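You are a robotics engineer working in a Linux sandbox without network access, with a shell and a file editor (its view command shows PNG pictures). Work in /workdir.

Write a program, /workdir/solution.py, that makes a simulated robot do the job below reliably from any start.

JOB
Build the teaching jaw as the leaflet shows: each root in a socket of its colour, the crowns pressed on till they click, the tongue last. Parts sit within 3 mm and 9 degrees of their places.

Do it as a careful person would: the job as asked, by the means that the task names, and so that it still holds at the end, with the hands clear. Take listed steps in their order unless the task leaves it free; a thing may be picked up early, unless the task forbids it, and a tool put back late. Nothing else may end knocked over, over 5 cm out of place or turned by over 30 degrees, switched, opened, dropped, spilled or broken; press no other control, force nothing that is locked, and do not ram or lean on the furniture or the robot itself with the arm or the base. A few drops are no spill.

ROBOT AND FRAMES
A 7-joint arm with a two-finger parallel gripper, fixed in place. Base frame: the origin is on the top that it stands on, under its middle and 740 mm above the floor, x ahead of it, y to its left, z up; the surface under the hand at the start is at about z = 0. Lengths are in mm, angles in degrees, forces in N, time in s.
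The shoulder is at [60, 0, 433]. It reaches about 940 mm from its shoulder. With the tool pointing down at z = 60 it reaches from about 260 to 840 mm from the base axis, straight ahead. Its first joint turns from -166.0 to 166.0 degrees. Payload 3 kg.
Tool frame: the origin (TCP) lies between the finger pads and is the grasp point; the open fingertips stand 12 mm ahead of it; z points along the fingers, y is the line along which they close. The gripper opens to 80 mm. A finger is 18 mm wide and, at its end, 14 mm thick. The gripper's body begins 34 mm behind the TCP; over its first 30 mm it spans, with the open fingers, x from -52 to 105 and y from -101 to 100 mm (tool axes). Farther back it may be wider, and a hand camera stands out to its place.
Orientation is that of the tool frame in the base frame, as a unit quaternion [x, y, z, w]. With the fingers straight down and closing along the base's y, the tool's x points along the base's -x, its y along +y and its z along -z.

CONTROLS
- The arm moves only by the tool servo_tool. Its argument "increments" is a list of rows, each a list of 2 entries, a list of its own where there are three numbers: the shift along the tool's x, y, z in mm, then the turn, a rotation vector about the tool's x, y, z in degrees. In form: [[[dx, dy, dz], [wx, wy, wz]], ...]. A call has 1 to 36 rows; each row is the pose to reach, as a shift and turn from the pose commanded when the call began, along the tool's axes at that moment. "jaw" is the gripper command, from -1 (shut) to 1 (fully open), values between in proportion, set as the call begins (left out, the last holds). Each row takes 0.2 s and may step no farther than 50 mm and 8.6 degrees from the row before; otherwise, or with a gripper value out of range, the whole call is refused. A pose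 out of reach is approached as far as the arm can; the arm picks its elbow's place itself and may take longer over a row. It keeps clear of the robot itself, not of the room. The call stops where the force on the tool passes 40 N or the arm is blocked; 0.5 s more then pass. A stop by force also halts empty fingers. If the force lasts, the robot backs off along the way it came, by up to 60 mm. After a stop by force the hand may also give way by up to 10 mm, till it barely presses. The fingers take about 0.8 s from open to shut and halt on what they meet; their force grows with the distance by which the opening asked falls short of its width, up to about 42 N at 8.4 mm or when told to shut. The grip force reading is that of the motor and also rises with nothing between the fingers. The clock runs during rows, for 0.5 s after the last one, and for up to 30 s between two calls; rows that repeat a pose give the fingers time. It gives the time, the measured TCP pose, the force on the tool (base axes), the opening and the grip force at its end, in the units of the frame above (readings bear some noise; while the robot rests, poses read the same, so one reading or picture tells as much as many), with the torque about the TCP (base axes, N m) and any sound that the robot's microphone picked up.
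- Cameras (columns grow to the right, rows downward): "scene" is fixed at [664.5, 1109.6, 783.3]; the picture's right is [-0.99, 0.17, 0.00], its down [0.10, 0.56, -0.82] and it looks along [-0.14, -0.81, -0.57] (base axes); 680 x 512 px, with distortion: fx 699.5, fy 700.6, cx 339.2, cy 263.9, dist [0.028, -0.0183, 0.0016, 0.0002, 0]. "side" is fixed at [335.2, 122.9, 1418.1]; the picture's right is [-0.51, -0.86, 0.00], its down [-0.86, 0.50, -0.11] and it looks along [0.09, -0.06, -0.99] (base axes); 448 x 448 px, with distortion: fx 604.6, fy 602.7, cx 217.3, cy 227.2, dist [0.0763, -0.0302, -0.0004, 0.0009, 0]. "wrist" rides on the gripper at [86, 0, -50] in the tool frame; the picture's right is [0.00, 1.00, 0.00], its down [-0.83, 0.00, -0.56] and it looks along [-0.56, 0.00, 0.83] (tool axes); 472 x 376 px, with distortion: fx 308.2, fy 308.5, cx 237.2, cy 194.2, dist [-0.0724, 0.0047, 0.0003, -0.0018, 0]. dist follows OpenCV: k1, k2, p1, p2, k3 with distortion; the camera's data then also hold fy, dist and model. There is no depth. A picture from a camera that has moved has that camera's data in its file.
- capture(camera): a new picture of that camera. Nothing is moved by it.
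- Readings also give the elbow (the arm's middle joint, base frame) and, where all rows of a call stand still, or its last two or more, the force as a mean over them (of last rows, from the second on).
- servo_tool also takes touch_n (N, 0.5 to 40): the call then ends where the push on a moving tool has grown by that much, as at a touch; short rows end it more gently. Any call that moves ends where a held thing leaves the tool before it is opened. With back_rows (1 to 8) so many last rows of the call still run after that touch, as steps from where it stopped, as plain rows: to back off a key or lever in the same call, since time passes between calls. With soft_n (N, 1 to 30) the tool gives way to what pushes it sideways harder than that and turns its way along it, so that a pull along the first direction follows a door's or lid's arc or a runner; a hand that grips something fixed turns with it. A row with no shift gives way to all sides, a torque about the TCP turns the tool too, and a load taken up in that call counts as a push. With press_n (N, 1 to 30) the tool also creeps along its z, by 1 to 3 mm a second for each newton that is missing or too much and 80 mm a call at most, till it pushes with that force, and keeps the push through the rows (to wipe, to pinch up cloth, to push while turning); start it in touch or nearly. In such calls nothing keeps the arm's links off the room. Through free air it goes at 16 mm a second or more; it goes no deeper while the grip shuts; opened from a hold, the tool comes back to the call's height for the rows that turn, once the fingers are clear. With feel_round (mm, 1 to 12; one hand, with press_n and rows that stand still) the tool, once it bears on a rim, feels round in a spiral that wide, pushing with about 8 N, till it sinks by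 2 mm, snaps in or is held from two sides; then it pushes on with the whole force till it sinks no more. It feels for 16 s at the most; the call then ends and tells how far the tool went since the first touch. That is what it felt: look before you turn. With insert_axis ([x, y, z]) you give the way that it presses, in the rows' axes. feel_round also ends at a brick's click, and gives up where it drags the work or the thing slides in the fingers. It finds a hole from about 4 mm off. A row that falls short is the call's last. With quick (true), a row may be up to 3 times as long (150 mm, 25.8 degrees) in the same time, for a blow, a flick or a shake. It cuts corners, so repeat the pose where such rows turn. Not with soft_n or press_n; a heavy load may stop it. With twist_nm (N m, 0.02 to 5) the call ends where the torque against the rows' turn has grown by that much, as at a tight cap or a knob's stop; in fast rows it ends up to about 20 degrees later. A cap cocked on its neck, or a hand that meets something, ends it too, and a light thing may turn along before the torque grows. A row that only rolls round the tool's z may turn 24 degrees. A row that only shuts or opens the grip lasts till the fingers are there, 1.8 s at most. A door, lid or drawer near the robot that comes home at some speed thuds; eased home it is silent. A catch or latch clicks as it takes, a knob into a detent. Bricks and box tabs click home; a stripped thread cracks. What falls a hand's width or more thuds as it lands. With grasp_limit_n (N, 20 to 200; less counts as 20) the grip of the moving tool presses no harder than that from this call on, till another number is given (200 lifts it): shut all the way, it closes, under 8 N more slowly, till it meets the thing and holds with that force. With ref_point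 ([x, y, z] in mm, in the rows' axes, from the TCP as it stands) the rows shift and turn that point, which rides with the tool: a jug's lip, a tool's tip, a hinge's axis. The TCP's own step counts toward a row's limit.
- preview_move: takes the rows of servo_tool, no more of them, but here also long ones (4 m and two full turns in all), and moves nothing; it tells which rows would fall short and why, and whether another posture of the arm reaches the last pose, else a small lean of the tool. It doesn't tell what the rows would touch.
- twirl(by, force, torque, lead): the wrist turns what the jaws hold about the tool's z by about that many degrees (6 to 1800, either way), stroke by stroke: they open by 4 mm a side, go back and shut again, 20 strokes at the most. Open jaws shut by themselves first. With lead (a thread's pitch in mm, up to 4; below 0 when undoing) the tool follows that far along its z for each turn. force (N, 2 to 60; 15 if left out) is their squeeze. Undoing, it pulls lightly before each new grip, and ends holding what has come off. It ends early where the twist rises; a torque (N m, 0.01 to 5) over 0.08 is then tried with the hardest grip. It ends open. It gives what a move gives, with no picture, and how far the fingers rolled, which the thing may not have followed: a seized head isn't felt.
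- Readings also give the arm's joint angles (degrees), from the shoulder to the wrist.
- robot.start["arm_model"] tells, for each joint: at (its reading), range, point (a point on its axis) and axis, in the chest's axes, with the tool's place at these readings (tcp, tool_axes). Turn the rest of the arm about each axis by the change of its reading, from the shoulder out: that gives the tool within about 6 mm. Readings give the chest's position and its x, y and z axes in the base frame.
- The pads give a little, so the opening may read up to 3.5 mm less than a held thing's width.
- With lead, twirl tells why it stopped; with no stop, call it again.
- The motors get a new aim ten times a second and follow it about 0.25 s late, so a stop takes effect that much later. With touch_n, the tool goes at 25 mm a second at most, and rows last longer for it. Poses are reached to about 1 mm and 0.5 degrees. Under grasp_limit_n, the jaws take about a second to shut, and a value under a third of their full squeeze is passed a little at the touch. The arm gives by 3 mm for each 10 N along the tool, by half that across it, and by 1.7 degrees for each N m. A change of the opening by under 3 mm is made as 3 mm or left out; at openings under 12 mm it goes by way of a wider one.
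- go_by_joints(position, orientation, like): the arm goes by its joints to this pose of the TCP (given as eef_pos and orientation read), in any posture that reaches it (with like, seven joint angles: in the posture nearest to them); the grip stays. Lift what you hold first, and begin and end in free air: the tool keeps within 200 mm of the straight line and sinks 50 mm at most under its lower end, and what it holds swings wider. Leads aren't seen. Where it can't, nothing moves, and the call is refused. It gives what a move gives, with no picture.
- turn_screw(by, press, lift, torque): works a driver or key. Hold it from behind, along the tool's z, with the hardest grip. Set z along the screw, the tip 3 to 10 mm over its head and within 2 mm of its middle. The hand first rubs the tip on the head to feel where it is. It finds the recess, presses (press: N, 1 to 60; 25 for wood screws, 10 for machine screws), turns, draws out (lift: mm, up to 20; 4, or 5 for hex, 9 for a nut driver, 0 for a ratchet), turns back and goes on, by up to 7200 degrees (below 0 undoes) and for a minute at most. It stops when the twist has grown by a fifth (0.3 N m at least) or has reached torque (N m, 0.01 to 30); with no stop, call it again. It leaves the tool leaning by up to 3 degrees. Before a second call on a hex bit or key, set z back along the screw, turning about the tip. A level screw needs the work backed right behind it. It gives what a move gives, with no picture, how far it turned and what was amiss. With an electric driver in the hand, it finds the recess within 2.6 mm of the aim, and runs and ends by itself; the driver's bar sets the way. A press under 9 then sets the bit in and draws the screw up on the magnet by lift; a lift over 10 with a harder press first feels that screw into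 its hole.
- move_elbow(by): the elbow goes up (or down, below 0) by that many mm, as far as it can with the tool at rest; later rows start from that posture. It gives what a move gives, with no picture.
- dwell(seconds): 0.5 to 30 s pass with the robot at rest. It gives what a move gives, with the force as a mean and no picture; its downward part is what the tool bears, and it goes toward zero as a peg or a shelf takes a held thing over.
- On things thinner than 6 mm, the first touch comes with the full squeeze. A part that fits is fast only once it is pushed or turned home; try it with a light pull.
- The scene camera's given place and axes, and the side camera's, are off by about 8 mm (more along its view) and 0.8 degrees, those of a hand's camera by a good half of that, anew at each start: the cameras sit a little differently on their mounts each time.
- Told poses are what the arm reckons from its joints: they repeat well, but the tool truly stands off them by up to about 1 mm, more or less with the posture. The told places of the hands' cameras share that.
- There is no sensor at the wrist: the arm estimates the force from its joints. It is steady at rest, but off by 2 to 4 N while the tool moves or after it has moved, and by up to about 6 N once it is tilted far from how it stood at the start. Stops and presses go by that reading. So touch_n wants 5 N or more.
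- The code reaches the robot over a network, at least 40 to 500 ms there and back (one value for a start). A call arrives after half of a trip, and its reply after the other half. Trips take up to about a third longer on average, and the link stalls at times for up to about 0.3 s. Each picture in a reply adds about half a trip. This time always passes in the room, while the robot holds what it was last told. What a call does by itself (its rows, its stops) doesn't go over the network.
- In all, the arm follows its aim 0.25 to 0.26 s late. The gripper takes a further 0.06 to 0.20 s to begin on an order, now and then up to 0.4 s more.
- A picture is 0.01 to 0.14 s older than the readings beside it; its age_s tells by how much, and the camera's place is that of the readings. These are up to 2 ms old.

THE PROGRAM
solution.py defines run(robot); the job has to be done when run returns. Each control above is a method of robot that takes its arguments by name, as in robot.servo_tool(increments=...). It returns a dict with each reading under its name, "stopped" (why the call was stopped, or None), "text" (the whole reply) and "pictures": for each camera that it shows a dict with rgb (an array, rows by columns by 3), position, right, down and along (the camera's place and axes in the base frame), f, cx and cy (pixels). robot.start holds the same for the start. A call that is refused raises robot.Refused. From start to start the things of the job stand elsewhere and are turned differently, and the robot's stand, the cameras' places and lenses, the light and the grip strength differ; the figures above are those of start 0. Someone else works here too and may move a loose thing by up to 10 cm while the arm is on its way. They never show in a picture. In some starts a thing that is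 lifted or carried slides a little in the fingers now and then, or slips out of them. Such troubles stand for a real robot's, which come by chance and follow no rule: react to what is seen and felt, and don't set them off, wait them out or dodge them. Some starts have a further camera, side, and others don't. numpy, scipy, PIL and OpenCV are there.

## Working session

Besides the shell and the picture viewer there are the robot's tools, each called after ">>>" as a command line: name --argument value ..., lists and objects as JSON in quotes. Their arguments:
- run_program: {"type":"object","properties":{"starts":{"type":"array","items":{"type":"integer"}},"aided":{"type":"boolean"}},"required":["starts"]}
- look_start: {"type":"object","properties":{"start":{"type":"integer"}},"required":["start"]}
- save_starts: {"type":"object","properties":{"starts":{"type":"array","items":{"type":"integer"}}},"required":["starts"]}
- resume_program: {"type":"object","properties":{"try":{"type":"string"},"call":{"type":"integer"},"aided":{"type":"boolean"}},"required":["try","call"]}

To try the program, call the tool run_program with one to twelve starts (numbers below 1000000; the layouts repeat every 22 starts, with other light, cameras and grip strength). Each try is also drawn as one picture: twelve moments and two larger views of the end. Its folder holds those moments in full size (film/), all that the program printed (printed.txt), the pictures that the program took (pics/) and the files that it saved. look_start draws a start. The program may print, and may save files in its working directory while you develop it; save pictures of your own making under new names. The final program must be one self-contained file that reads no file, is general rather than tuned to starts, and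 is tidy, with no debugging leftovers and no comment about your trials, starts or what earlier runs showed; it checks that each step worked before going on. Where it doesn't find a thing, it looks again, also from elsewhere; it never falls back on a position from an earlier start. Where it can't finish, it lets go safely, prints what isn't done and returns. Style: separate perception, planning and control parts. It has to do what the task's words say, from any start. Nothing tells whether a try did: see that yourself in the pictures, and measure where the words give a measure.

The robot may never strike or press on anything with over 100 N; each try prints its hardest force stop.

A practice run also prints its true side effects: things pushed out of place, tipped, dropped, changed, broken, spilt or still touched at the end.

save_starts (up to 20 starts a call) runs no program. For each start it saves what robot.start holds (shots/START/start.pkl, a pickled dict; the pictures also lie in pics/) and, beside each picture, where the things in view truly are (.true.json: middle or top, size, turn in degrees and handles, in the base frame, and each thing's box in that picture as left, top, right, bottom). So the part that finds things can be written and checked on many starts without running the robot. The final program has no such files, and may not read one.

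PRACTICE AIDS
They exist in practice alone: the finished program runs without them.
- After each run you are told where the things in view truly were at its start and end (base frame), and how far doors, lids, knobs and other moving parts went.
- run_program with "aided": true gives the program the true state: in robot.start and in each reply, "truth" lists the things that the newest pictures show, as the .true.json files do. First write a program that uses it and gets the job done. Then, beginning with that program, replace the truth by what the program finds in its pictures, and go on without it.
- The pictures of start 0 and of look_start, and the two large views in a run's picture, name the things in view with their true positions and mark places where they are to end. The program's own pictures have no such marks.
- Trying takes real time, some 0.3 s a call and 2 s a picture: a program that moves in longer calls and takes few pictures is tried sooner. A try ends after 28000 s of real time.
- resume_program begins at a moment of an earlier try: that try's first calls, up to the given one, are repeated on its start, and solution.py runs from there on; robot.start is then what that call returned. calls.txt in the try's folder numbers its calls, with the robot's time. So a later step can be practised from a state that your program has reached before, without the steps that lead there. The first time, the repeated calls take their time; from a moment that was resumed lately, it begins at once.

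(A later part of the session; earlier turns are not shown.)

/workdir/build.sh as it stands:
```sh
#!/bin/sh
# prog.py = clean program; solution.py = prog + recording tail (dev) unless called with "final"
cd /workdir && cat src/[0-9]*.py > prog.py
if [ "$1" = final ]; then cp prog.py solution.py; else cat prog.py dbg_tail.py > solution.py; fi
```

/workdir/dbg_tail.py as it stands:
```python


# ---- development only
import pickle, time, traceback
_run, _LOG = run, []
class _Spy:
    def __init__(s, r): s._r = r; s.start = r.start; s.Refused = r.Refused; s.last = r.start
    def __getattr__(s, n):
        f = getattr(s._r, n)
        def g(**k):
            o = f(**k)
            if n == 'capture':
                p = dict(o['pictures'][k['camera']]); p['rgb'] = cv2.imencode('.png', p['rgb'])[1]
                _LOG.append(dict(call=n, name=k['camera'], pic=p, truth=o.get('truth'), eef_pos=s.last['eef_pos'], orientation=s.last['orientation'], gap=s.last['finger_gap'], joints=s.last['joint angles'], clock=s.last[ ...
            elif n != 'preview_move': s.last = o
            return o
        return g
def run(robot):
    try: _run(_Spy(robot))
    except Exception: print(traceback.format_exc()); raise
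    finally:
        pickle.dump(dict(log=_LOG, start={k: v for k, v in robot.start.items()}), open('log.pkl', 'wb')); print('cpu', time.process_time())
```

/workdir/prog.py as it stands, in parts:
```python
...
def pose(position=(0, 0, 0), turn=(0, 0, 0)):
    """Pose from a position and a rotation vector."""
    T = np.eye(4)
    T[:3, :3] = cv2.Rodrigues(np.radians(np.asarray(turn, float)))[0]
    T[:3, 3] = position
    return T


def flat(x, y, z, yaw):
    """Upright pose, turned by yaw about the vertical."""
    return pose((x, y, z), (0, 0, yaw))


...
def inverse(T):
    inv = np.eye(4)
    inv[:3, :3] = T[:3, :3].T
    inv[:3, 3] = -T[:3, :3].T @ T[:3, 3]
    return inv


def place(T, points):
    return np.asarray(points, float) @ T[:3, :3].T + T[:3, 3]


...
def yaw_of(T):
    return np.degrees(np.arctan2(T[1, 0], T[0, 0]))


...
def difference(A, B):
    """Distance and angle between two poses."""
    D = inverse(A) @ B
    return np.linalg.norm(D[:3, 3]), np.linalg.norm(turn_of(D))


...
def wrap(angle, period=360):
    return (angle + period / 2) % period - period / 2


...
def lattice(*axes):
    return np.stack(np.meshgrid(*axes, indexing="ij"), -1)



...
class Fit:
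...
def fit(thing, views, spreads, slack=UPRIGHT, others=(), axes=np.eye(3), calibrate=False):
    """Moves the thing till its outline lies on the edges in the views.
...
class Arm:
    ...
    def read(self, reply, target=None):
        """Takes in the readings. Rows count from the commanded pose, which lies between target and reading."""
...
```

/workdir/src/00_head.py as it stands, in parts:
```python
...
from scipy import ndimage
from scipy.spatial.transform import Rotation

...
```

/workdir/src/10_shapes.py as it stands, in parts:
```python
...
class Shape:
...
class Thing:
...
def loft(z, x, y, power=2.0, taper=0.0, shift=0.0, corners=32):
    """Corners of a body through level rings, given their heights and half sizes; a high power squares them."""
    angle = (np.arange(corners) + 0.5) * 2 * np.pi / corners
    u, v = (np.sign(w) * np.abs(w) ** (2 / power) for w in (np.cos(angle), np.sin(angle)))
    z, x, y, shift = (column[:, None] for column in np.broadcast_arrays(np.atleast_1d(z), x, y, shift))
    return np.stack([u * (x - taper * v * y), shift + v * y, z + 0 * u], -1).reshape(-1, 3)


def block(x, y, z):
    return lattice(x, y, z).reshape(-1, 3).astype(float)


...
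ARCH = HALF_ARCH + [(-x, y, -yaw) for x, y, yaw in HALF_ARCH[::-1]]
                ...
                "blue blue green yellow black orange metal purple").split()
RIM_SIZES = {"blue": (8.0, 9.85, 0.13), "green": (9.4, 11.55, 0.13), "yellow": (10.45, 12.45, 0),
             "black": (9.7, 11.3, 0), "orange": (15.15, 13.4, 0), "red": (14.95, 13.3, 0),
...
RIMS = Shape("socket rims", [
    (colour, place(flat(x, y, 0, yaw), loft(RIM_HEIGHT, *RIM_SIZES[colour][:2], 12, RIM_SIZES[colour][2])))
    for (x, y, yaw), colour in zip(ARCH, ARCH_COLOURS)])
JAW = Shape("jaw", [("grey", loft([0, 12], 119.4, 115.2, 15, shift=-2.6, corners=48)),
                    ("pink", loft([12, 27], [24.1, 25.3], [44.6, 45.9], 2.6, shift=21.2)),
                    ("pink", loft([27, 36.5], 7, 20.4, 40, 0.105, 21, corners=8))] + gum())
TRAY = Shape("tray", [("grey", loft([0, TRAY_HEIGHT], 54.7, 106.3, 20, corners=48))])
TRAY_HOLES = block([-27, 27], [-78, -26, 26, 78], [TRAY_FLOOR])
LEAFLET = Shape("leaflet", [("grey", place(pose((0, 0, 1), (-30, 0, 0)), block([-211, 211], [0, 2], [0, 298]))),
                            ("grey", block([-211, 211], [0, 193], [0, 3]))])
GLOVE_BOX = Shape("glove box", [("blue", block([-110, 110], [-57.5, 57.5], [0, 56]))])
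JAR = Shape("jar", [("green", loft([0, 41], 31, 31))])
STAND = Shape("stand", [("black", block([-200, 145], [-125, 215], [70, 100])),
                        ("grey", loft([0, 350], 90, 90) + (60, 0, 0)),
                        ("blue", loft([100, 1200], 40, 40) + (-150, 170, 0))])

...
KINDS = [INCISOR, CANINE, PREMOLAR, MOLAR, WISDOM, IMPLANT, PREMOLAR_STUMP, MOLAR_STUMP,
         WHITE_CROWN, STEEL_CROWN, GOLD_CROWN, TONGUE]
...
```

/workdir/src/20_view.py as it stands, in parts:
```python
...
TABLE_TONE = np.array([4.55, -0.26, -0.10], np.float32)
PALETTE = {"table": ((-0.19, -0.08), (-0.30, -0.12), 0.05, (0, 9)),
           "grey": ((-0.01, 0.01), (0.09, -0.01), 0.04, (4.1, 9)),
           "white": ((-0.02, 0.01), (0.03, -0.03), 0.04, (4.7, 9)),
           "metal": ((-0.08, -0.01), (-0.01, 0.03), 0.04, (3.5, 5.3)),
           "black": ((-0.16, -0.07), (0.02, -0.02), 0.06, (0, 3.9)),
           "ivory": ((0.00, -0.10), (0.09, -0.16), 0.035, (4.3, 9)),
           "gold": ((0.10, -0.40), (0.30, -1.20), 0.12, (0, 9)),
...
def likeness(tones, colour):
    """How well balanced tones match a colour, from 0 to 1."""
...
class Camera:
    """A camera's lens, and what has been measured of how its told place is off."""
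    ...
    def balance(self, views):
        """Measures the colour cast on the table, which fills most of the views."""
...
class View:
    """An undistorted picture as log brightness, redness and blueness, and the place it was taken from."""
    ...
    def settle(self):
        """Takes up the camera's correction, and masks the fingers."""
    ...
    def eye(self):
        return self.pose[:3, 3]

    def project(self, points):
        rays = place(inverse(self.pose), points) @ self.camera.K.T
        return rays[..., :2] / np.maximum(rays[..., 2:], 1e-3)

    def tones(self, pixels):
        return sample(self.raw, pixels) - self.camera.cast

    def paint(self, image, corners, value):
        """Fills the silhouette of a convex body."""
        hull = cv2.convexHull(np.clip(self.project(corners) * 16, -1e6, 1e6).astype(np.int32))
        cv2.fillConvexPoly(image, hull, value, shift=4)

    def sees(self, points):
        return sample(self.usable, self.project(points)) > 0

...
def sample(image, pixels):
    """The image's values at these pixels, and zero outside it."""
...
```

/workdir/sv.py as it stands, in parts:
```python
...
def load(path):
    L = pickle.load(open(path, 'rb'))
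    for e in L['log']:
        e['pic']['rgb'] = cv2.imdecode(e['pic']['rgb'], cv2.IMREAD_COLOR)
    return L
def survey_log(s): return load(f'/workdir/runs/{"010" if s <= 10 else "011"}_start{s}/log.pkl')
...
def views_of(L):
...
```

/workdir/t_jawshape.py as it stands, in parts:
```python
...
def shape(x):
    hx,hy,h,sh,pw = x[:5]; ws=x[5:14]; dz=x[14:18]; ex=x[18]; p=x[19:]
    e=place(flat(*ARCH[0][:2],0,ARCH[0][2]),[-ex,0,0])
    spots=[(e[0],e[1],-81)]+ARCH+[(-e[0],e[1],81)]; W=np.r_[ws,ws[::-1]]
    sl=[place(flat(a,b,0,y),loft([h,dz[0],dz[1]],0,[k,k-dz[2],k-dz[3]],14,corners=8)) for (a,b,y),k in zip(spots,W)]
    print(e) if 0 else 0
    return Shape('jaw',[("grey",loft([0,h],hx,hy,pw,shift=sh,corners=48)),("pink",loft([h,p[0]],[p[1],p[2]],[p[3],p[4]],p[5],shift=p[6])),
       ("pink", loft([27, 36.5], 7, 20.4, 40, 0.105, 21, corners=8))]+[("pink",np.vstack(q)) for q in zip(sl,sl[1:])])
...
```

View /workdir/v/a.png

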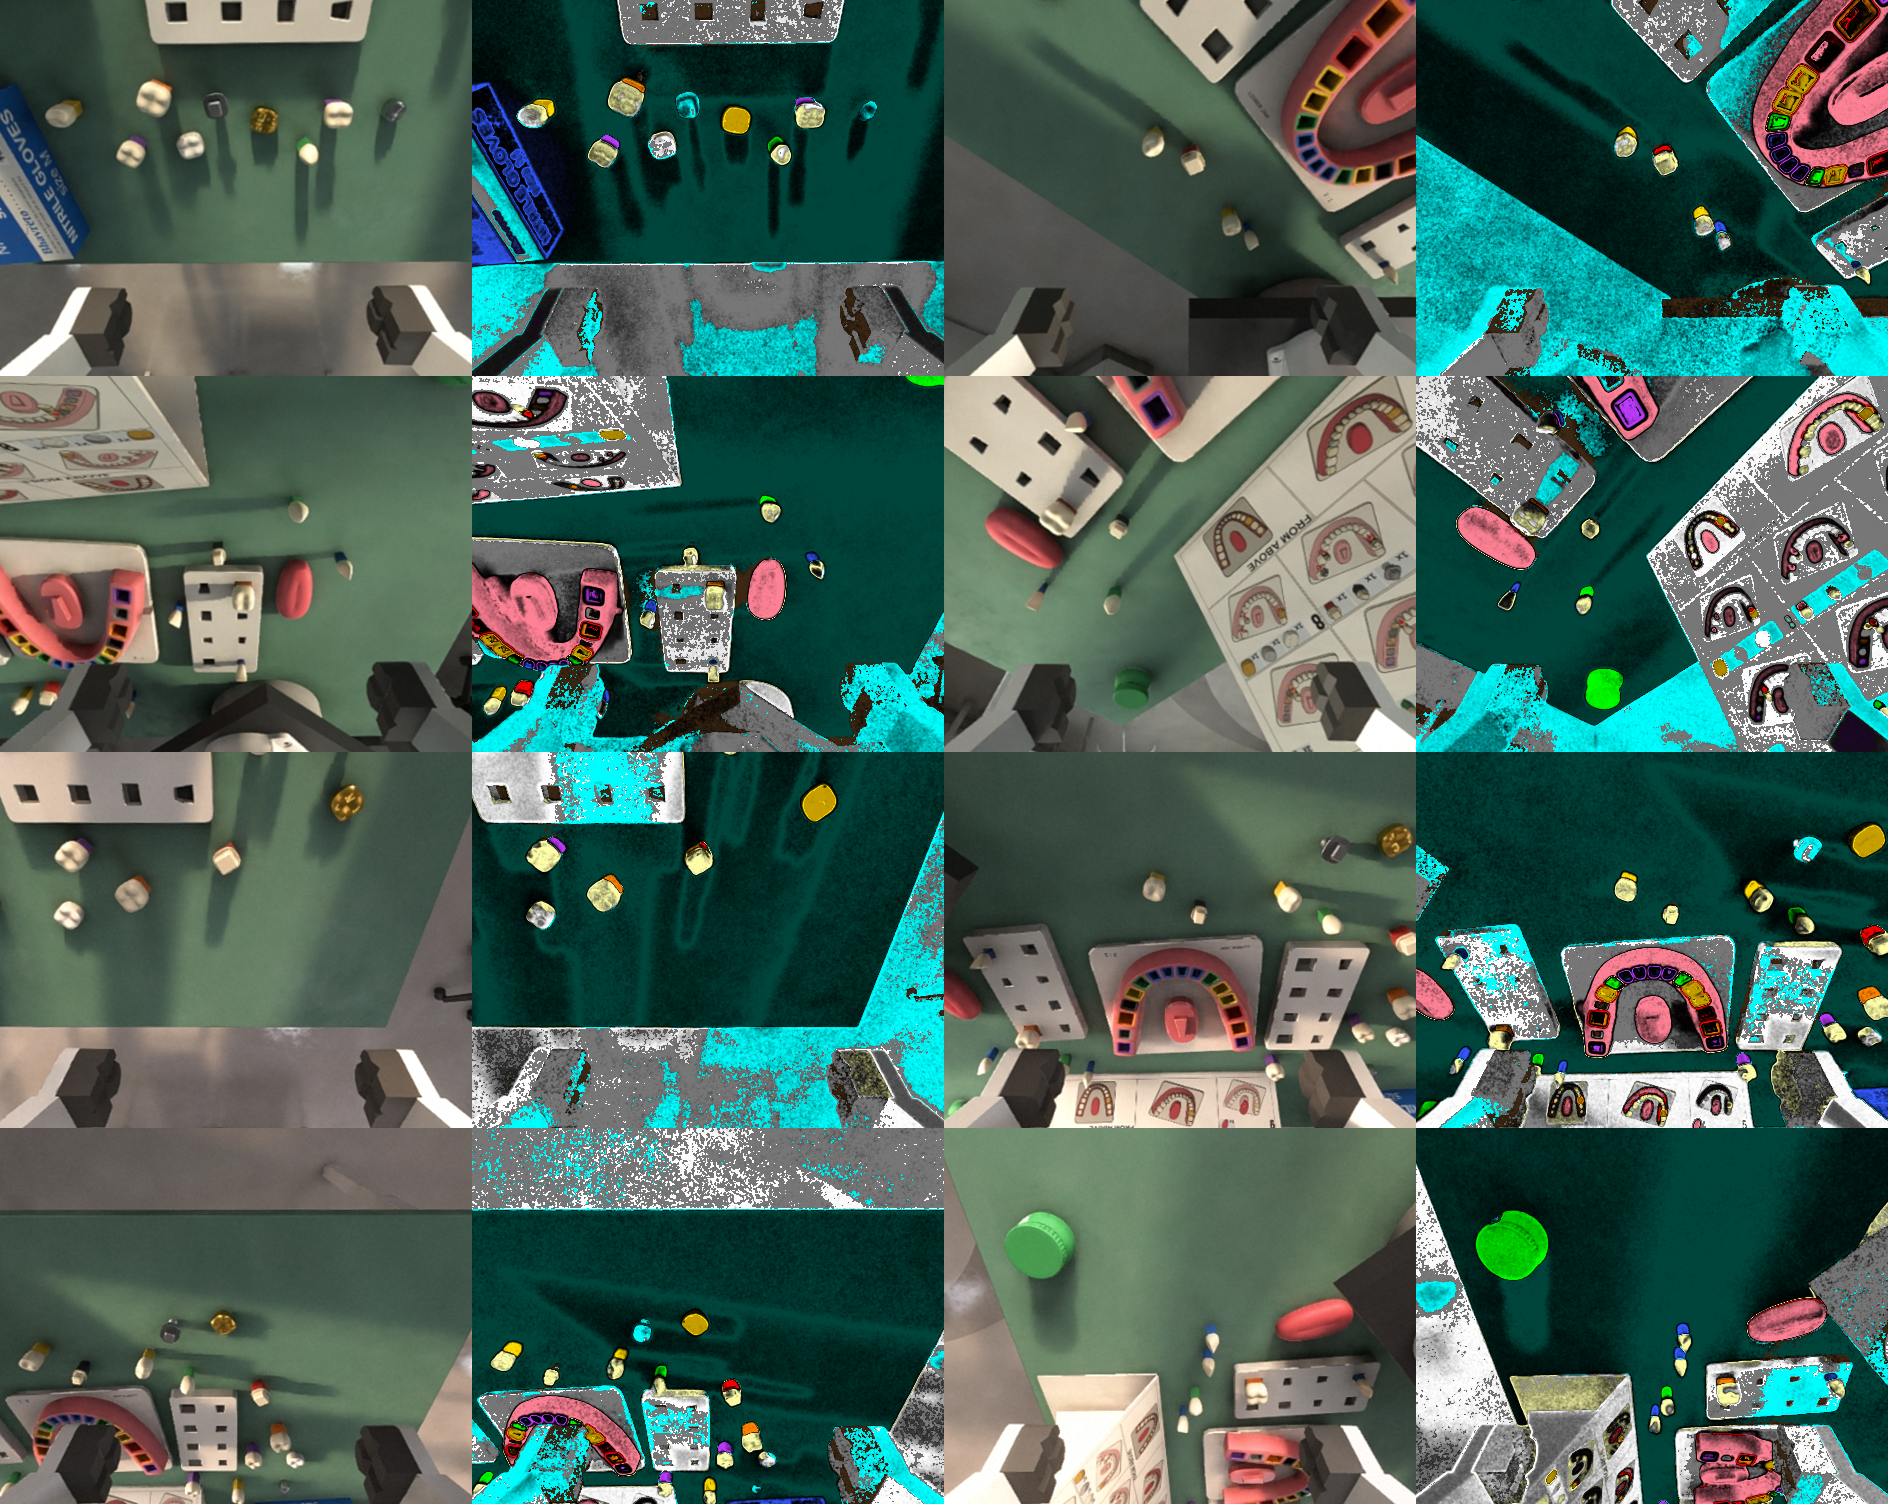

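```bash
cd /workdir && python3 - <<'EOF'
p='src/20_view.py'; s=open(p).read()
s=s.replace('''((-0.19, -0.08), (-0.30, -0.12), 0.05, (0, 9)),''','''((-0.27, -0.03), (-0.24, -0.18), 0.06, (0, 9)),
           "paper": ((-0.01, 0.01), (0.09, -0.05), 0.06, (3.9, 9)),''')
s=s.replace('((0.00, -0.10), (0.09, -0.16), 0.035, (4.3, 9))','((-0.01, -0.10), (0.18, -0.17), 0.045, (4.2, 9))')
s=s.replace('((-0.02, 0.01), (0.03, -0.03), 0.04, (4.7, 9))','((-0.03, 0.02), (0.05, -0.05), 0.04, (4.7, 9))')
s=s.replace('((-0.08, -0.01), (-0.01, 0.03), 0.04, (3.5, 5.3))','((-0.08, 0.02), (0.01, -0.01), 0.05, (3.7, 5.2))')
open(p,'w').write(s)
p='src/10_shapes.py'; s=open(p).read()
s=s.replace('[("grey", place(pose((0, 0, 1)','[("paper", place(pose((0, 0, 1)').replace('("grey", block([-211, 211]','("paper", block([-211, 211]').replace('("grey", loft([0, 350]','("paper", loft([0, 350]')
open(p,'w').write(s)
EOF
cat > src/22_find.py <<'EOF'

# ======================================================================================
# Perception: finding the jaw and the fixtures
# ======================================================================================

def level(height, cell):
    """A level grid over all that the arm reaches."""
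    return lattice(np.arange(-300, 1150, cell), np.arange(-900, 1000, cell), [height])[:, :, 0].astype(float)


def colour_map(views, points, colour, others=()):
    """How often the views show that colour at each point."""
    like = seen = 0
    for view in views:
        shown = view.usable.copy()
        for thing in others:
            view.cover(shown, thing, 0)
        pixels = view.project(points)
        weight = sample(shown, pixels)
        like, seen = like + weight * likeness(view.tones(pixels), colour), seen + weight
    return like / (seen + 0.3)


def best_overlay(evidence, ground, wanted, unwanted, yaws):
    """Slides and turns a template of wanted and unwanted points over a map; gives the best score and pose."""
    cell = ground[1, 0, 0] - ground[0, 0, 0]
    reach = int(np.linalg.norm(np.vstack([wanted, unwanted])[:, :2], axis=1).max() / cell) + 1
    best = (-np.inf, None)
    for yaw in yaws:
        kernel = np.zeros((2 * reach + 1,) * 2, np.float32)
        for points, sign in ((wanted, 1), (unwanted, -1)):
            cells = np.round(place(flat(0, 0, 0, yaw), points)[:, :2] / cell).astype(int) + reach
            np.add.at(kernel, tuple(cells.T), sign / len(points))
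        scores = cv2.filter2D(evidence.astype(np.float32), -1, kernel, borderType=cv2.BORDER_CONSTANT)
        at = np.unravel_index(scores.argmax(), scores.shape)
        if scores[at] > best[0]:
            best = (scores[at], flat(*ground[at][:2], 0, yaw))
    return best


def spot_jaw(views):
    """Roughly where the jaw stands, from its pink arch, or None."""
    ground = level(30, 6)
    arch = [flat(x, y, 0, yaw) for x, y, yaw in ARCH]
    wanted = [place(spot, block([-7, 7], [-15, 15], [0])) for spot in arch] + [block([-12, 12], [-9, 11, 31, 51], [0])]
    unwanted = [place(spot, block([-7, 7], [-45], [0])) for spot in arch]
    unwanted += [block([-46, 46], [15, 35, 55, 75], [0]), block([-90, -30, 30, 90], [105], [0])]
    score, found = best_overlay(colour_map(views, ground, "pink"), ground, np.vstack(wanted), np.vstack(unwanted),
                                range(0, 360, 4))
    return Thing(JAW, found) if score > 0.25 else None


def fit_jaw(jaw, views, others=(), calibrate=False):
    """The jaw fitted by its outline and then by its sockets' rims."""
    body = fit(jaw, views, [6, 4, 3, 2, 1.5], others=others, calibrate=calibrate)
    rims = fit(Thing(RIMS, body.thing.pose), views, [1.5, 1, 0.8, 0.6], others=others, calibrate=calibrate)
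    return Fit(Thing(JAW, rims.thing.pose), body.support, body.paint, body.count)


def find_fixture(shape, views, others):
    """A thing of one colour that stands clear on the table, found by its footprint, or None."""
    colour = shape.colours[0]
    ground = level(0 if shape is LEAFLET else shape.corners[:, 2].max(), 8)
    evidence = colour_map(views, ground, colour, others) - colour_map(views, ground, "table", others)
    inner, outer = (shape.middle + block(*[np.linspace(-half, half, 12) for half in shape.half[:2] + margin], [0])
                    for margin in (-6, 16))
    outer = outer[(np.abs(outer - shape.middle)[:, :2] > shape.half[:2] + 15).any(1)]
    _, guess = best_overlay(evidence * (evidence > 0) - 0.5 * (evidence < -0.3), ground, inner, outer, range(0, 180, 5))
    centre = pose(shape.middle)
    guesses = [guess @ centre @ flat(0, 0, 0, yaw) @ inverse(centre) for yaw in (0, 180)]
    best = max((fit(Thing(shape, T), views, [16, 12, 8, 5, 3, 2, 1.5], others=others) for T in guesses),
               key=lambda found: found.support)
    find_fixture.last = best
    return best.thing if best.support > 0.2 else None

EOF
python3 - <<'EOF'
p='/workdir/src/20_view.py'; s=open(p).read()
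s=s.replace('''    def sees(self, points):''','''    def cover(self, image, thing, value):
        for piece in thing.shape.pieces:
            self.paint(image, place(thing.pose, piece), value)

    def sees(self, points):''')
open(p,'w').write(s)
EOF
./build.sh
cat > t_fix.py <<'EOF'
from sv import *
W=pickle.load(open('world0.pkl','rb')); out={}
for s in range(22):
    L=survey_log(s); V=views_of(L); V[0].camera.balance(V); t0=time.time()
    sp=L['start']['pictures']['scene']; sv_=View(Camera(sp),sp); sv_.camera.balance([sv_]); j0=spot_jaw([sv_])
    st=Thing(STAND,np.eye(4))
    r=fit_jaw(spot_jaw(V),V,calibrate=True); jaw=r.thing
    for v in V: v.settle()
    fx=[st,jaw]; msg=f'{s} scene {difference(j0.pose,jaw.pose)[0]:.0f} jaw {r.support:.2f} {r.paint:.2f}'
    for sh in (LEAFLET,TRAY,TRAY,GLOVE_BOX,JAR):
        t=find_fixture(sh,V,fx); b=find_fixture.last; R=inverse(jaw.pose)@b.thing.pose
        msg+=f' |{sh.name[:4]} {R[0,3]:.0f},{R[1,3]:.0f},{wrap(yaw_of(R),360 if sh is LEAFLET else 180):.0f} {b.support:.2f} {b.paint:.1f}'
        if t: fx.append(t)
    print(msg,round(time.time()-t0,1)); out[s]=([(t.shape.name,t.pose) for t in fx],V[0].camera.correction)
pickle.dump(out,open('fix.pkl','wb'))
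EOF
OMP_NUM_THREADS=1 python3 t_fix.py
```

```text
0 scene 38 jaw 0.45 0.65 |leaf 52,169,1 0.61 0.9 |tray -201,-18,-2 0.62 0.7 |tray 212,-27,-1 0.60 0.7 |glov 7,-6,-2 0.16 0.0 |jar 454,295,-9 0.41 0.8 3.6
1 scene 33 jaw 0.43 0.63 |leaf -4,167,8 0.50 0.9 |tray -195,-27,4 0.62 0.7 |tray 230,-19,3 0.60 0.7 |glov -428,271,10 0.57 0.6 |jar 439,345,-48 0.34 0.8 3.3
2 scene 37 jaw 0.43 0.57 |leaf 13,167,-1 0.59 0.8 |tray -210,-5,-0 0.65 0.8 |tray 217,-21,1 0.61 0.6 |glov -367,264,-88 0.13 0.2 |jar 452,317,20 0.44 0.8 3.0
3 scene 12 jaw 0.37 0.62 |leaf 42,172,2 0.45 0.8 |tray -196,-2,-3 0.54 0.7 |tray 229,-55,-0 0.44 0.7 |glov -4,-23,0 0.15 0.0 |jar 479,291,46 0.33 0.7 3.3
4 scene 27 jaw 0.37 0.58 |leaf 21,153,-3 0.51 0.8 |tray -199,-13,-2 0.58 0.8 |tray 224,-33,-4 0.51 0.7 |glov -1,-3,0 0.15 0.0 |jar 475,283,-53 0.36 0.7 3.4
5 scene 10 jaw 0.41 0.65 |leaf -58,149,5 0.55 0.9 |tray -211,-13,1 0.67 0.7 |tray 216,-16,3 0.64 0.8 |glov -424,299,7 0.65 0.5 |jar 445,318,41 0.43 0.9 3.1
6 scene 25 jaw 0.39 0.62 |leaf -20,162,-1 0.55 0.9 |tray -203,16,-0 0.62 0.8 |tray 216,-20,-0 0.60 0.7 |glov 1,-16,-2 0.15 0.0 |jar 457,305,38 0.39 0.7 3.4
7 scene 52 jaw 0.38 0.64 |leaf 15,150,1 0.44 0.9 |tray -231,-34,5 0.53 0.7 |tray 210,-5,0 0.44 0.6 |glov -419,307,6 0.46 0.6 |jar 450,319,36 0.29 0.8 3.2
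8 scene 29 jaw 0.41 0.63 |leaf 8,145,-1 0.53 0.9 |tray -206,-8,-1 0.57 0.7 |tray 214,-17,-1 0.56 0.7 |glov -409,311,5 0.58 0.5 |jar 461,303,-6 0.42 0.7 3.3
9 scene 16 jaw 0.40 0.59 |leaf 39,169,3 0.52 0.9 |tray -209,-6,-0 0.61 0.8 |tray 210,-6,0 0.59 0.7 |glov 32,3,15 0.12 0.0 |jar 450,318,-41 0.36 0.8 3.5
10 scene 21 jaw 0.42 0.68 |leaf -29,198,1 0.47 0.9 |tray -238,6,-2 0.52 0.8 |tray 206,-25,-3 0.51 0.8 |glov -425,301,7 0.51 0.6 |jar 444,327,29 0.37 0.9 3.2
11 scene 56 jaw 0.45 0.70 |leaf 16,167,-0 0.54 0.9 |tray -199,24,-5 0.59 0.8 |tray 227,-26,-4 0.61 0.8 |glov -400,327,4 0.59 0.5 |jar 470,307,-26 0.37 0.9 3.3
12 scene 8 jaw 0.38 0.67 |leaf -12,160,-4 0.43 0.9 |tray -214,-17,-0 0.54 0.7 |tray 199,-50,1 0.48 0.7 |glov -5,10,1 0.15 0.0 |jar 448,307,33 0.36 0.8 3.7
13 scene 12 jaw 0.41 0.65 |leaf 15,169,-8 0.55 0.9 |tray 223,-27,-3 0.55 0.7 |tray -196,-3,-3 0.60 0.8 |glov -358,298,65 0.11 0.2 |jar 483,284,6 0.35 0.8 3.3
14 scene 13 jaw 0.38 0.61 |leaf 22,168,3 0.58 0.8 |tray -209,-6,0 0.55 0.7 |tray 210,-5,-0 0.54 0.7 |glov 13,-7,4 0.14 0.0 |jar 451,319,34 0.42 0.8 3.6
15 scene 5 jaw 0.42 0.57 |leaf 12,161,3 0.51 0.8 |tray -214,-24,1 0.58 0.7 |tray 199,-81,3 0.51 0.6 |glov -373,241,-83 0.21 0.3 |jar 439,318,45 0.32 0.8 3.3
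16 scene 17 jaw 0.41 0.65 |leaf -14,171,5 0.54 0.8 |tray -197,-22,-2 0.59 0.7 |tray 210,-7,-0 0.54 0.7 |glov -418,308,6 0.50 0.5 |jar 451,318,-78 0.31 0.8 3.1
17 scene 21 jaw 0.44 0.55 |leaf 39,171,7 0.53 0.9 |tray -199,-25,4 0.64 0.7 |tray 220,7,4 0.59 0.6 |glov -382,300,-80 0.22 0.4 |jar 435,348,-8 0.42 0.8 3.5
18 scene 16 jaw 0.39 0.55 |leaf 48,188,-3 0.56 0.8 |tray 219,-47,1 0.57 0.6 |tray -199,8,-4 0.65 0.5 |glov 19,-6,5 0.16 0.0 |jar 483,283,23 0.40 0.7 3.7
19 scene 16 jaw 0.42 0.59 |leaf -25,152,-3 0.54 0.8 |tray -227,-15,-0 0.60 0.7 |tray 193,-17,-1 0.53 0.7 |glov -395,260,83 0.12 0.2 |jar 435,306,32 0.43 0.9 3.4
20 scene 14 jaw 0.42 0.66 |leaf -28,174,-5 0.53 0.9 |tray -196,4,-2 0.63 0.8 |tray 223,-13,-2 0.55 0.7 |glov -393,327,4 0.62 0.4 |jar 477,300,14 0.40 0.7 3.3
21 scene 15 jaw 0.37 0.64 |leaf -24,174,-1 0.51 0.8 |tray -192,-19,2 0.53 0.7 |tray 268,-79,15 0.40 0.6 |glov -27,-9,2 0.13 0.0 |jar 456,328,28 0.39 0.8 3.4
```

```bash
cd /workdir && cat >> sv.py <<'EOF'
SH={s.name:s for s in (STAND,JAW,LEAFLET,TRAY,GLOVE_BOX,JAR,*KINDS)}
def scene_of(s):
    L=survey_log(s); V=views_of(L); V[0].camera.balance(V); fx,c=pickle.load(open('/workdir/fix.pkl','rb'))[s]; V[0].camera.correction=c
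    for v in V: v.settle()
    return L,V,[Thing(SH[n],T) for n,T in fx]
EOF
cat > t_b2.py <<'EOF'
from sv import *
for s in (1,5,7,8,10,11,16,20):
    L,V,fx=scene_of(s); b=[t for t in fx if t.shape is GLOVE_BOX][0]
    G=place(b.pose,block(np.arange(-100,101,5),np.arange(-50,51,5),[56])); t=np.vstack([v.tones(v.project(G))[v.sees(G)] for v in V]); t=t[t[:,2]>.15]
    print(s,np.percentile(t,[10,50,90],axis=0).T.round(2).tolist(),likeness(t,'blue').mean())
EOF
OMP_NUM_THREADS=1 python3 t_b2.py
python3 - <<'EOF'
p='/workdir/src/22_find.py'; s=open(p).read()
s=s.replace('''    evidence = colour_map(views, ground, colour, others) - colour_map(views, ground, "table", others)
''','')
s=s.replace('best_overlay(evidence * (evidence > 0) - 0.5 * (evidence < -0.3), ground','best_overlay(colour_map(views, ground, colour, others), ground')
open(p,'w').write(s)
EOF
./build.sh; OMP_NUM_THREADS=1 python3 t_fix.py
```

```text
1 [[4.31, 4.42, 4.94], [-0.99, -0.67, -0.13], [0.25, 0.58, 0.63]] 0.42429537
5 [[4.18, 4.39, 4.77], [-0.93, -0.46, -0.17], [0.28, 0.53, 0.62]] 0.36145526
7 [[4.17, 4.36, 4.75], [-0.77, -0.37, -0.14], [0.26, 0.5, 0.61]] 0.38460642
8 [[4.25, 4.45, 4.87], [-0.64, -0.44, -0.15], [0.24, 0.53, 0.6]] 0.4602543
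10 [[4.26, 4.54, 4.87], [-0.57, -0.25, -0.1], [0.22, 0.42, 0.58]] 0.32489455
11 [[4.26, 4.48, 4.82], [-0.59, -0.35, -0.12], [0.22, 0.49, 0.59]] 0.3239626
16 [[4.28, 4.39, 4.82], [-0.58, -0.44, -0.16], [0.26, 0.52, 0.57]] 0.4109596
20 [[4.35, 4.48, 4.84], [-0.54, -0.43, -0.17], [0.26, 0.52, 0.58]] 0.37648565
0 scene 38 jaw 0.45 0.65 |leaf 77,-414,180 0.37 0.9 |tray -201,-18,-2 0.60 0.7 |tray 212,-27,-1 0.60 0.7 |glov -415,292,6 0.59 0.5 |jar 454,295,27 0.35 0.6 2.8
1 scene 33 jaw 0.43 0.63 |leaf -4,167,8 0.50 0.9 |tray -195,-27,4 0.62 0.7 |tray 230,-19,3 0.60 0.7 |glov -433,299,10 0.24 0.3 |jar 439,345,27 0.35 0.8 3.2
2 scene 37 jaw 0.43 0.57 |leaf 5,-596,-91 0.13 0.8 |tray -210,-5,-0 0.61 0.7 |tray 217,-21,1 0.61 0.6 |glov -419,310,6 0.57 0.5 |jar 452,317,-38 0.44 0.8 2.8
3 scene 12 jaw 0.37 0.62 |leaf 42,172,2 0.45 0.8 |tray -196,-2,-3 0.54 0.7 |tray 229,-55,-0 0.44 0.7 |glov -375,353,1 0.12 0.3 |jar 479,291,-32 0.33 0.7 3.1
4 scene 27 jaw 0.37 0.58 |leaf 21,153,-3 0.51 0.8 |tray -199,-13,-2 0.58 0.8 |tray 224,-33,-4 0.51 0.7 |glov -393,310,3 0.54 0.6 |jar 475,283,6 0.36 0.8 3.3
5 scene 10 jaw 0.41 0.65 |leaf -598,19,90 0.54 0.8 |tray 216,-16,3 0.60 0.8 |tray -211,-13,1 0.63 0.7 |glov -432,322,14 0.15 0.2 |jar 445,318,-61 0.43 0.9 2.9
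6 scene 25 jaw 0.39 0.62 |leaf -20,162,-1 0.55 0.9 |tray -203,16,-0 0.62 0.8 |tray 216,-20,-0 0.60 0.7 |glov -324,298,66 0.15 0.1 |jar 457,305,47 0.39 0.7 3.2
7 scene 52 jaw 0.38 0.64 |leaf 15,150,1 0.44 0.9 |tray -231,-34,5 0.54 0.7 |tray 210,-5,0 0.44 0.6 |glov -419,307,6 0.46 0.6 |jar 450,319,-59 0.28 0.8 2.9
8 scene 29 jaw 0.41 0.63 |leaf 8,145,-1 0.53 0.9 |tray -206,-8,-1 0.57 0.7 |tray 214,-17,-1 0.56 0.7 |glov -410,349,1 0.23 0.4 |jar 461,303,24 0.42 0.7 2.9
9 scene 16 jaw 0.40 0.59 |leaf 39,169,3 0.52 0.9 |tray -209,-6,-0 0.61 0.8 |tray 210,-6,0 0.59 0.7 |glov -465,249,-83 0.16 0.1 |jar 450,318,15 0.36 0.8 2.9
10 scene 21 jaw 0.42 0.68 |leaf -29,198,1 0.47 0.9 |tray -238,6,-2 0.53 0.8 |tray 206,-25,-3 0.51 0.8 |glov -367,256,-83 0.21 0.2 |jar 444,327,17 0.37 0.9 2.9
11 scene 56 jaw 0.45 0.70 |leaf 16,167,-0 0.54 0.9 |tray -199,24,-5 0.59 0.8 |tray 227,-26,-4 0.61 0.8 |glov -381,266,31 0.12 0.1 |jar 470,307,-48 0.36 0.9 3.0
12 scene 8 jaw 0.38 0.67 |leaf -12,160,-4 0.43 0.9 |tray -214,-17,-0 0.54 0.7 |tray 199,-50,1 0.48 0.7 |glov -398,184,6 0.19 0.1 |jar 448,307,16 0.36 0.8 3.1
13 scene 12 jaw 0.41 0.65 |leaf 15,169,-8 0.55 0.9 |tray -196,-3,-3 0.60 0.8 |tray 223,-27,-3 0.55 0.7 |glov -322,277,-79 0.11 0.1 |jar 483,284,5 0.35 0.8 2.9
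14 scene 13 jaw 0.38 0.61 |leaf 22,168,3 0.58 0.8 |tray -209,-6,0 0.55 0.7 |tray 210,-5,-0 0.54 0.7 |glov -418,309,6 0.55 0.6 |jar 451,319,25 0.42 0.8 3.0
15 scene 5 jaw 0.42 0.57 |leaf -793,25,-89 0.46 0.9 |tray -214,-24,1 0.54 0.7 |tray 199,-81,3 0.50 0.6 |glov -396,173,8 0.20 0.2 |jar 439,318,-46 0.32 0.8 2.8
16 scene 17 jaw 0.41 0.65 |leaf -83,-576,-0 0.60 0.8 |tray -197,-22,-2 0.55 0.7 |tray 210,-7,-0 0.50 0.7 |glov -418,341,-0 0.19 0.3 |jar 451,318,-49 0.31 0.8 2.6
17 scene 21 jaw 0.44 0.55 |leaf 39,171,7 0.53 0.9 |tray -199,-25,4 0.64 0.7 |tray 220,7,4 0.59 0.6 |glov -431,272,10 0.55 0.6 |jar 435,348,-42 0.42 0.8 3.1
18 scene 16 jaw 0.39 0.55 |leaf -58,-578,-4 0.47 0.9 |tray 219,-47,1 0.54 0.6 |tray -199,8,-4 0.64 0.5 |glov -302,312,-60 0.10 0.1 |jar 483,283,4 0.40 0.7 3.0
19 scene 16 jaw 0.42 0.59 |leaf 71,-487,-135 0.27 0.5 |tray -227,-15,-0 0.54 0.7 |tray 193,-17,-1 0.51 0.6 |glov -438,184,6 0.23 0.2 |jar 435,306,11 0.43 0.9 2.9
20 scene 14 jaw 0.42 0.66 |leaf -28,174,-5 0.53 0.9 |tray -196,4,-2 0.63 0.8 |tray 223,-13,-2 0.55 0.7 |glov -395,357,3 0.30 0.3 |jar 477,300,30 0.41 0.8 3.1
21 scene 15 jaw 0.37 0.64 |leaf -24,174,-1 0.51 0.8 |tray -192,-19,2 0.53 0.7 |tray 268,-79,15 0.40 0.6 |glov -380,176,8 0.14 0.2 |jar 456,328,49 0.39 0.8 3.0
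```

```bash
cd /workdir && python3 - <<'EOF'
p='/workdir/src/20_view.py'; s=open(p).read()
s=s.replace('''           "green": (''','''           "navy": ((-0.20, 0.42), (-1.00, 0.62), 0.11, (0, 9)),
           "green": (''')
open(p,'w').write(s)
p='/workdir/src/10_shapes.py'; s=open(p).read()
s=s.replace('Shape("glove box", [("blue"','Shape("glove box", [("navy"').replace('("blue", loft([100, 1200]','("navy", loft([100, 1200]')
open(p,'w').write(s)
p='/workdir/src/22_find.py'; s=open(p).read()
a=s.index('def find_fixture')
s=s[:a]+'''def find_table(views):
    """The table's top, as far as it is seen, as a convex polygon."""
    ground = level(0, 10)
    green = ndimage.binary_opening(colour_map(views, ground, "table") > 0.35, np.ones((3, 3)))
    return Delaunay(ground[green][:, :2])


def find_fixture(shape, views, others, table):
    """A thing of one colour that stands on the table, found by its footprint, or None."""
    colour = shape.colours[0]
    ground = level(0 if shape is LEAFLET else shape.corners[:, 2].max(), 8)
    evidence = colour_map(views, ground, colour, others) * (table.find_simplex(ground[..., :2]) >= 0)
    evidence = ndimage.grey_closing(evidence, 7) - 0.5 * colour_map(views, ground, "table", others)
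    inner, outer = (shape.middle + block(*[np.linspace(-half, half, 12) for half in shape.half[:2] + margin], [0])
                    for margin in (-6, 16))
    outer = outer[(np.abs(outer - shape.middle)[:, :2] > shape.half[:2] + 15).any(1)]
    _, guess = best_overlay(evidence, ground, np.vstack([inner, inner, outer]), np.vstack([inner, outer, outer, outer]), range(0, 180, 5)) if 0 else best_overlay(evidence, ground, inner, outer, range(0, 180, 5))
    centre = pose(shape.middle)
    guesses = [guess @ centre @ flat(0, y, 0, yaw) @ inverse(centre) for y in (-20, 0, 20) for yaw in (0, 180)]
    best = max((fit(Thing(shape, T), views, [16, 12, 8, 5, 3, 2, 1.5], others=others) for T in guesses),
               key=lambda found: found.score)
    find_fixture.last = best
    return best.thing if best.score > 0.12 else None

'''
s=s.replace('''    _, guess = best_overlay(evidence, ground, np.vstack([inner, inner, outer]), np.vstack([inner, outer, outer, outer]), range(0, 180, 5)) if 0 else best_overlay(evidence, ground, inner, outer, range(0, 180, 5))
''','''    _, guess = best_overlay(evidence, ground, inner, outer, range(0, 180, 5))
''')
s=s.replace('''        scores = cv2.filter2D(evidence.astype(np.float32), -1, kernel, borderType=cv2.BORDER_CONSTANT)
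''','''        scores = sum(cv2.filter2D(values.astype(np.float32), -1, weights, borderType=cv2.BORDER_CONSTANT)
                     for values, weights in ((evidence, kernel.clip(0)), (evidence.clip(0), kernel.clip(max=0))))
''')
open(p,'w').write(s)
p='/workdir/src/00_head.py'; s=open(p).read()
s=s.replace('from scipy.spatial.transform','from scipy.spatial import Delaunay\nfrom scipy.spatial.transform')
open(p,'w').write(s)
EOF
sed -i 's/t=find_fixture(sh,V,fx)/t=find_fixture(sh,V,fx,table)/; s/    fx=\[st,jaw\]/    table=find_table(V); fx=[st,jaw]/' t_fix.py; ./build.sh; OMP_NUM_THREADS=1 python3 t_fix.py
```

```text
0 scene 38 jaw 0.45 0.65 |leaf 51,169,1 0.61 0.9 |tray 212,-27,-1 0.60 0.7 |tray -201,-18,-2 0.62 0.7 |glov -415,292,6 0.60 0.7 |jar 454,295,17 0.41 0.8 5.9
1 scene 33 jaw 0.43 0.63 |leaf -4,167,8 0.52 0.9 |tray -195,-27,4 0.62 0.7 |tray 230,-19,3 0.60 0.7 |glov -428,271,10 0.57 0.8 |jar 439,345,-50 0.35 0.8 5.8
2 scene 37 jaw 0.43 0.57 |leaf 13,167,-1 0.60 0.8 |tray -210,-5,-0 0.65 0.8 |tray 217,-21,1 0.61 0.6 |glov -419,310,6 0.57 0.7 |jar 452,317,-39 0.44 0.8 5.4
3 scene 12 jaw 0.37 0.62 |leaf 42,172,2 0.45 0.8 |tray -196,-2,-3 0.54 0.7 |tray 229,-55,-0 0.44 0.7 |glov -389,323,3 0.45 0.7 |jar 479,291,41 0.33 0.7 5.7
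4 scene 27 jaw 0.37 0.58 |leaf 21,153,-3 0.51 0.8 |tray -199,-13,-2 0.58 0.8 |tray 224,-33,-4 0.51 0.7 |glov -393,310,3 0.54 0.6 |jar 475,283,29 0.36 0.8 6.4
5 scene 10 jaw 0.41 0.65 |leaf -57,149,5 0.56 0.9 |tray -211,-13,1 0.67 0.7 |tray 216,-16,3 0.64 0.8 |glov -424,298,7 0.65 0.8 |jar 445,318,40 0.44 0.9 6.0
6 scene 25 jaw 0.39 0.62 |leaf -20,162,-1 0.55 0.9 |tray -203,16,-0 0.62 0.8 |tray 216,-20,-0 0.60 0.7 |glov -413,295,6 0.50 0.8 |jar 457,305,36 0.39 0.7 6.6
7 scene 52 jaw 0.38 0.64 |leaf 15,150,1 0.44 0.9 |tray -231,-34,5 0.54 0.7 |tray 210,-5,0 0.44 0.6 |glov -419,307,6 0.46 0.8 |jar 451,320,-17 0.29 0.8 6.6
8 scene 29 jaw 0.41 0.63 |leaf 8,145,-1 0.53 0.9 |tray -206,-8,-1 0.57 0.7 |tray 214,-17,-1 0.56 0.7 |glov -409,311,5 0.58 0.7 |jar 461,303,17 0.42 0.7 6.9
9 scene 16 jaw 0.40 0.59 |leaf 39,169,3 0.55 0.9 |tray -209,-6,-0 0.62 0.8 |tray 210,-6,0 0.59 0.7 |glov -418,308,6 0.51 0.6 |jar 449,318,-53 0.38 0.8 7.1
10 scene 21 jaw 0.42 0.68 |leaf -29,198,1 0.50 0.9 |tray 206,-25,-3 0.52 0.8 |tray -238,6,-2 0.53 0.8 |glov -425,301,7 0.51 0.7 |jar 444,327,29 0.37 0.9 6.7
11 scene 56 jaw 0.45 0.70 |leaf 16,167,-0 0.55 0.9 |tray 227,-26,-4 0.61 0.8 |tray -199,24,-5 0.59 0.8 |glov -400,327,4 0.57 0.7 |jar 471,307,-14 0.37 0.9 7.1
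12 scene 8 jaw 0.38 0.67 |leaf -12,159,-3 0.45 0.8 |tray 199,-50,1 0.49 0.7 |tray -214,-17,-0 0.54 0.7 |glov -422,299,6 0.55 0.7 |jar 448,307,36 0.36 0.8 7.2
13 scene 12 jaw 0.41 0.65 |leaf 15,168,-8 0.56 0.9 |tray 223,-27,-3 0.55 0.7 |tray -196,-3,-3 0.61 0.8 |glov -387,323,3 0.55 0.6 |jar 483,283,17 0.36 0.8 7.4
14 scene 13 jaw 0.38 0.61 |leaf 22,168,3 0.60 0.8 |tray -209,-6,0 0.55 0.7 |tray 210,-5,-0 0.54 0.7 |glov -419,309,6 0.56 0.6 |jar 451,319,27 0.42 0.8 7.3
15 scene 5 jaw 0.42 0.57 |leaf 12,161,3 0.52 0.8 |tray -214,-24,1 0.58 0.7 |tray 199,-81,3 0.51 0.6 |glov -431,285,7 0.52 0.6 |jar 439,318,42 0.33 0.8 7.6
16 scene 17 jaw 0.41 0.65 |leaf -14,171,5 0.54 0.8 |tray -196,-22,-2 0.59 0.7 |tray 210,-7,-0 0.55 0.7 |glov -418,308,6 0.50 0.7 |jar 451,318,-20 0.30 0.8 6.9
17 scene 21 jaw 0.44 0.55 |leaf 39,171,7 0.54 0.9 |tray -199,-25,4 0.64 0.7 |tray 220,7,4 0.59 0.6 |glov -431,272,10 0.55 0.7 |jar 435,348,32 0.42 0.8 8.0
18 scene 16 jaw 0.39 0.55 |leaf 48,188,-3 0.59 0.8 |tray 219,-47,1 0.57 0.6 |tray -199,8,-4 0.65 0.5 |glov -385,337,2 0.55 0.6 |jar 483,283,-52 0.40 0.7 7.5
19 scene 16 jaw 0.42 0.59 |leaf -25,152,-3 0.56 0.8 |tray -227,-15,-0 0.60 0.7 |tray 193,-17,-1 0.53 0.7 |glov -435,301,6 0.52 0.6 |jar 435,306,-36 0.43 0.9 7.0
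20 scene 14 jaw 0.42 0.66 |leaf -28,174,-5 0.53 0.9 |tray -196,4,-2 0.64 0.8 |tray 223,-13,-2 0.55 0.7 |glov -393,327,4 0.62 0.7 |jar 477,300,13 0.40 0.8 7.1
21 scene 15 jaw 0.37 0.64 |leaf -24,174,-1 0.53 0.8 |tray -192,-19,2 0.53 0.7 |tray 268,-79,15 0.40 0.6 |glov -412,287,8 0.45 0.6 |jar 456,328,-20 0.39 0.8 7.0
```

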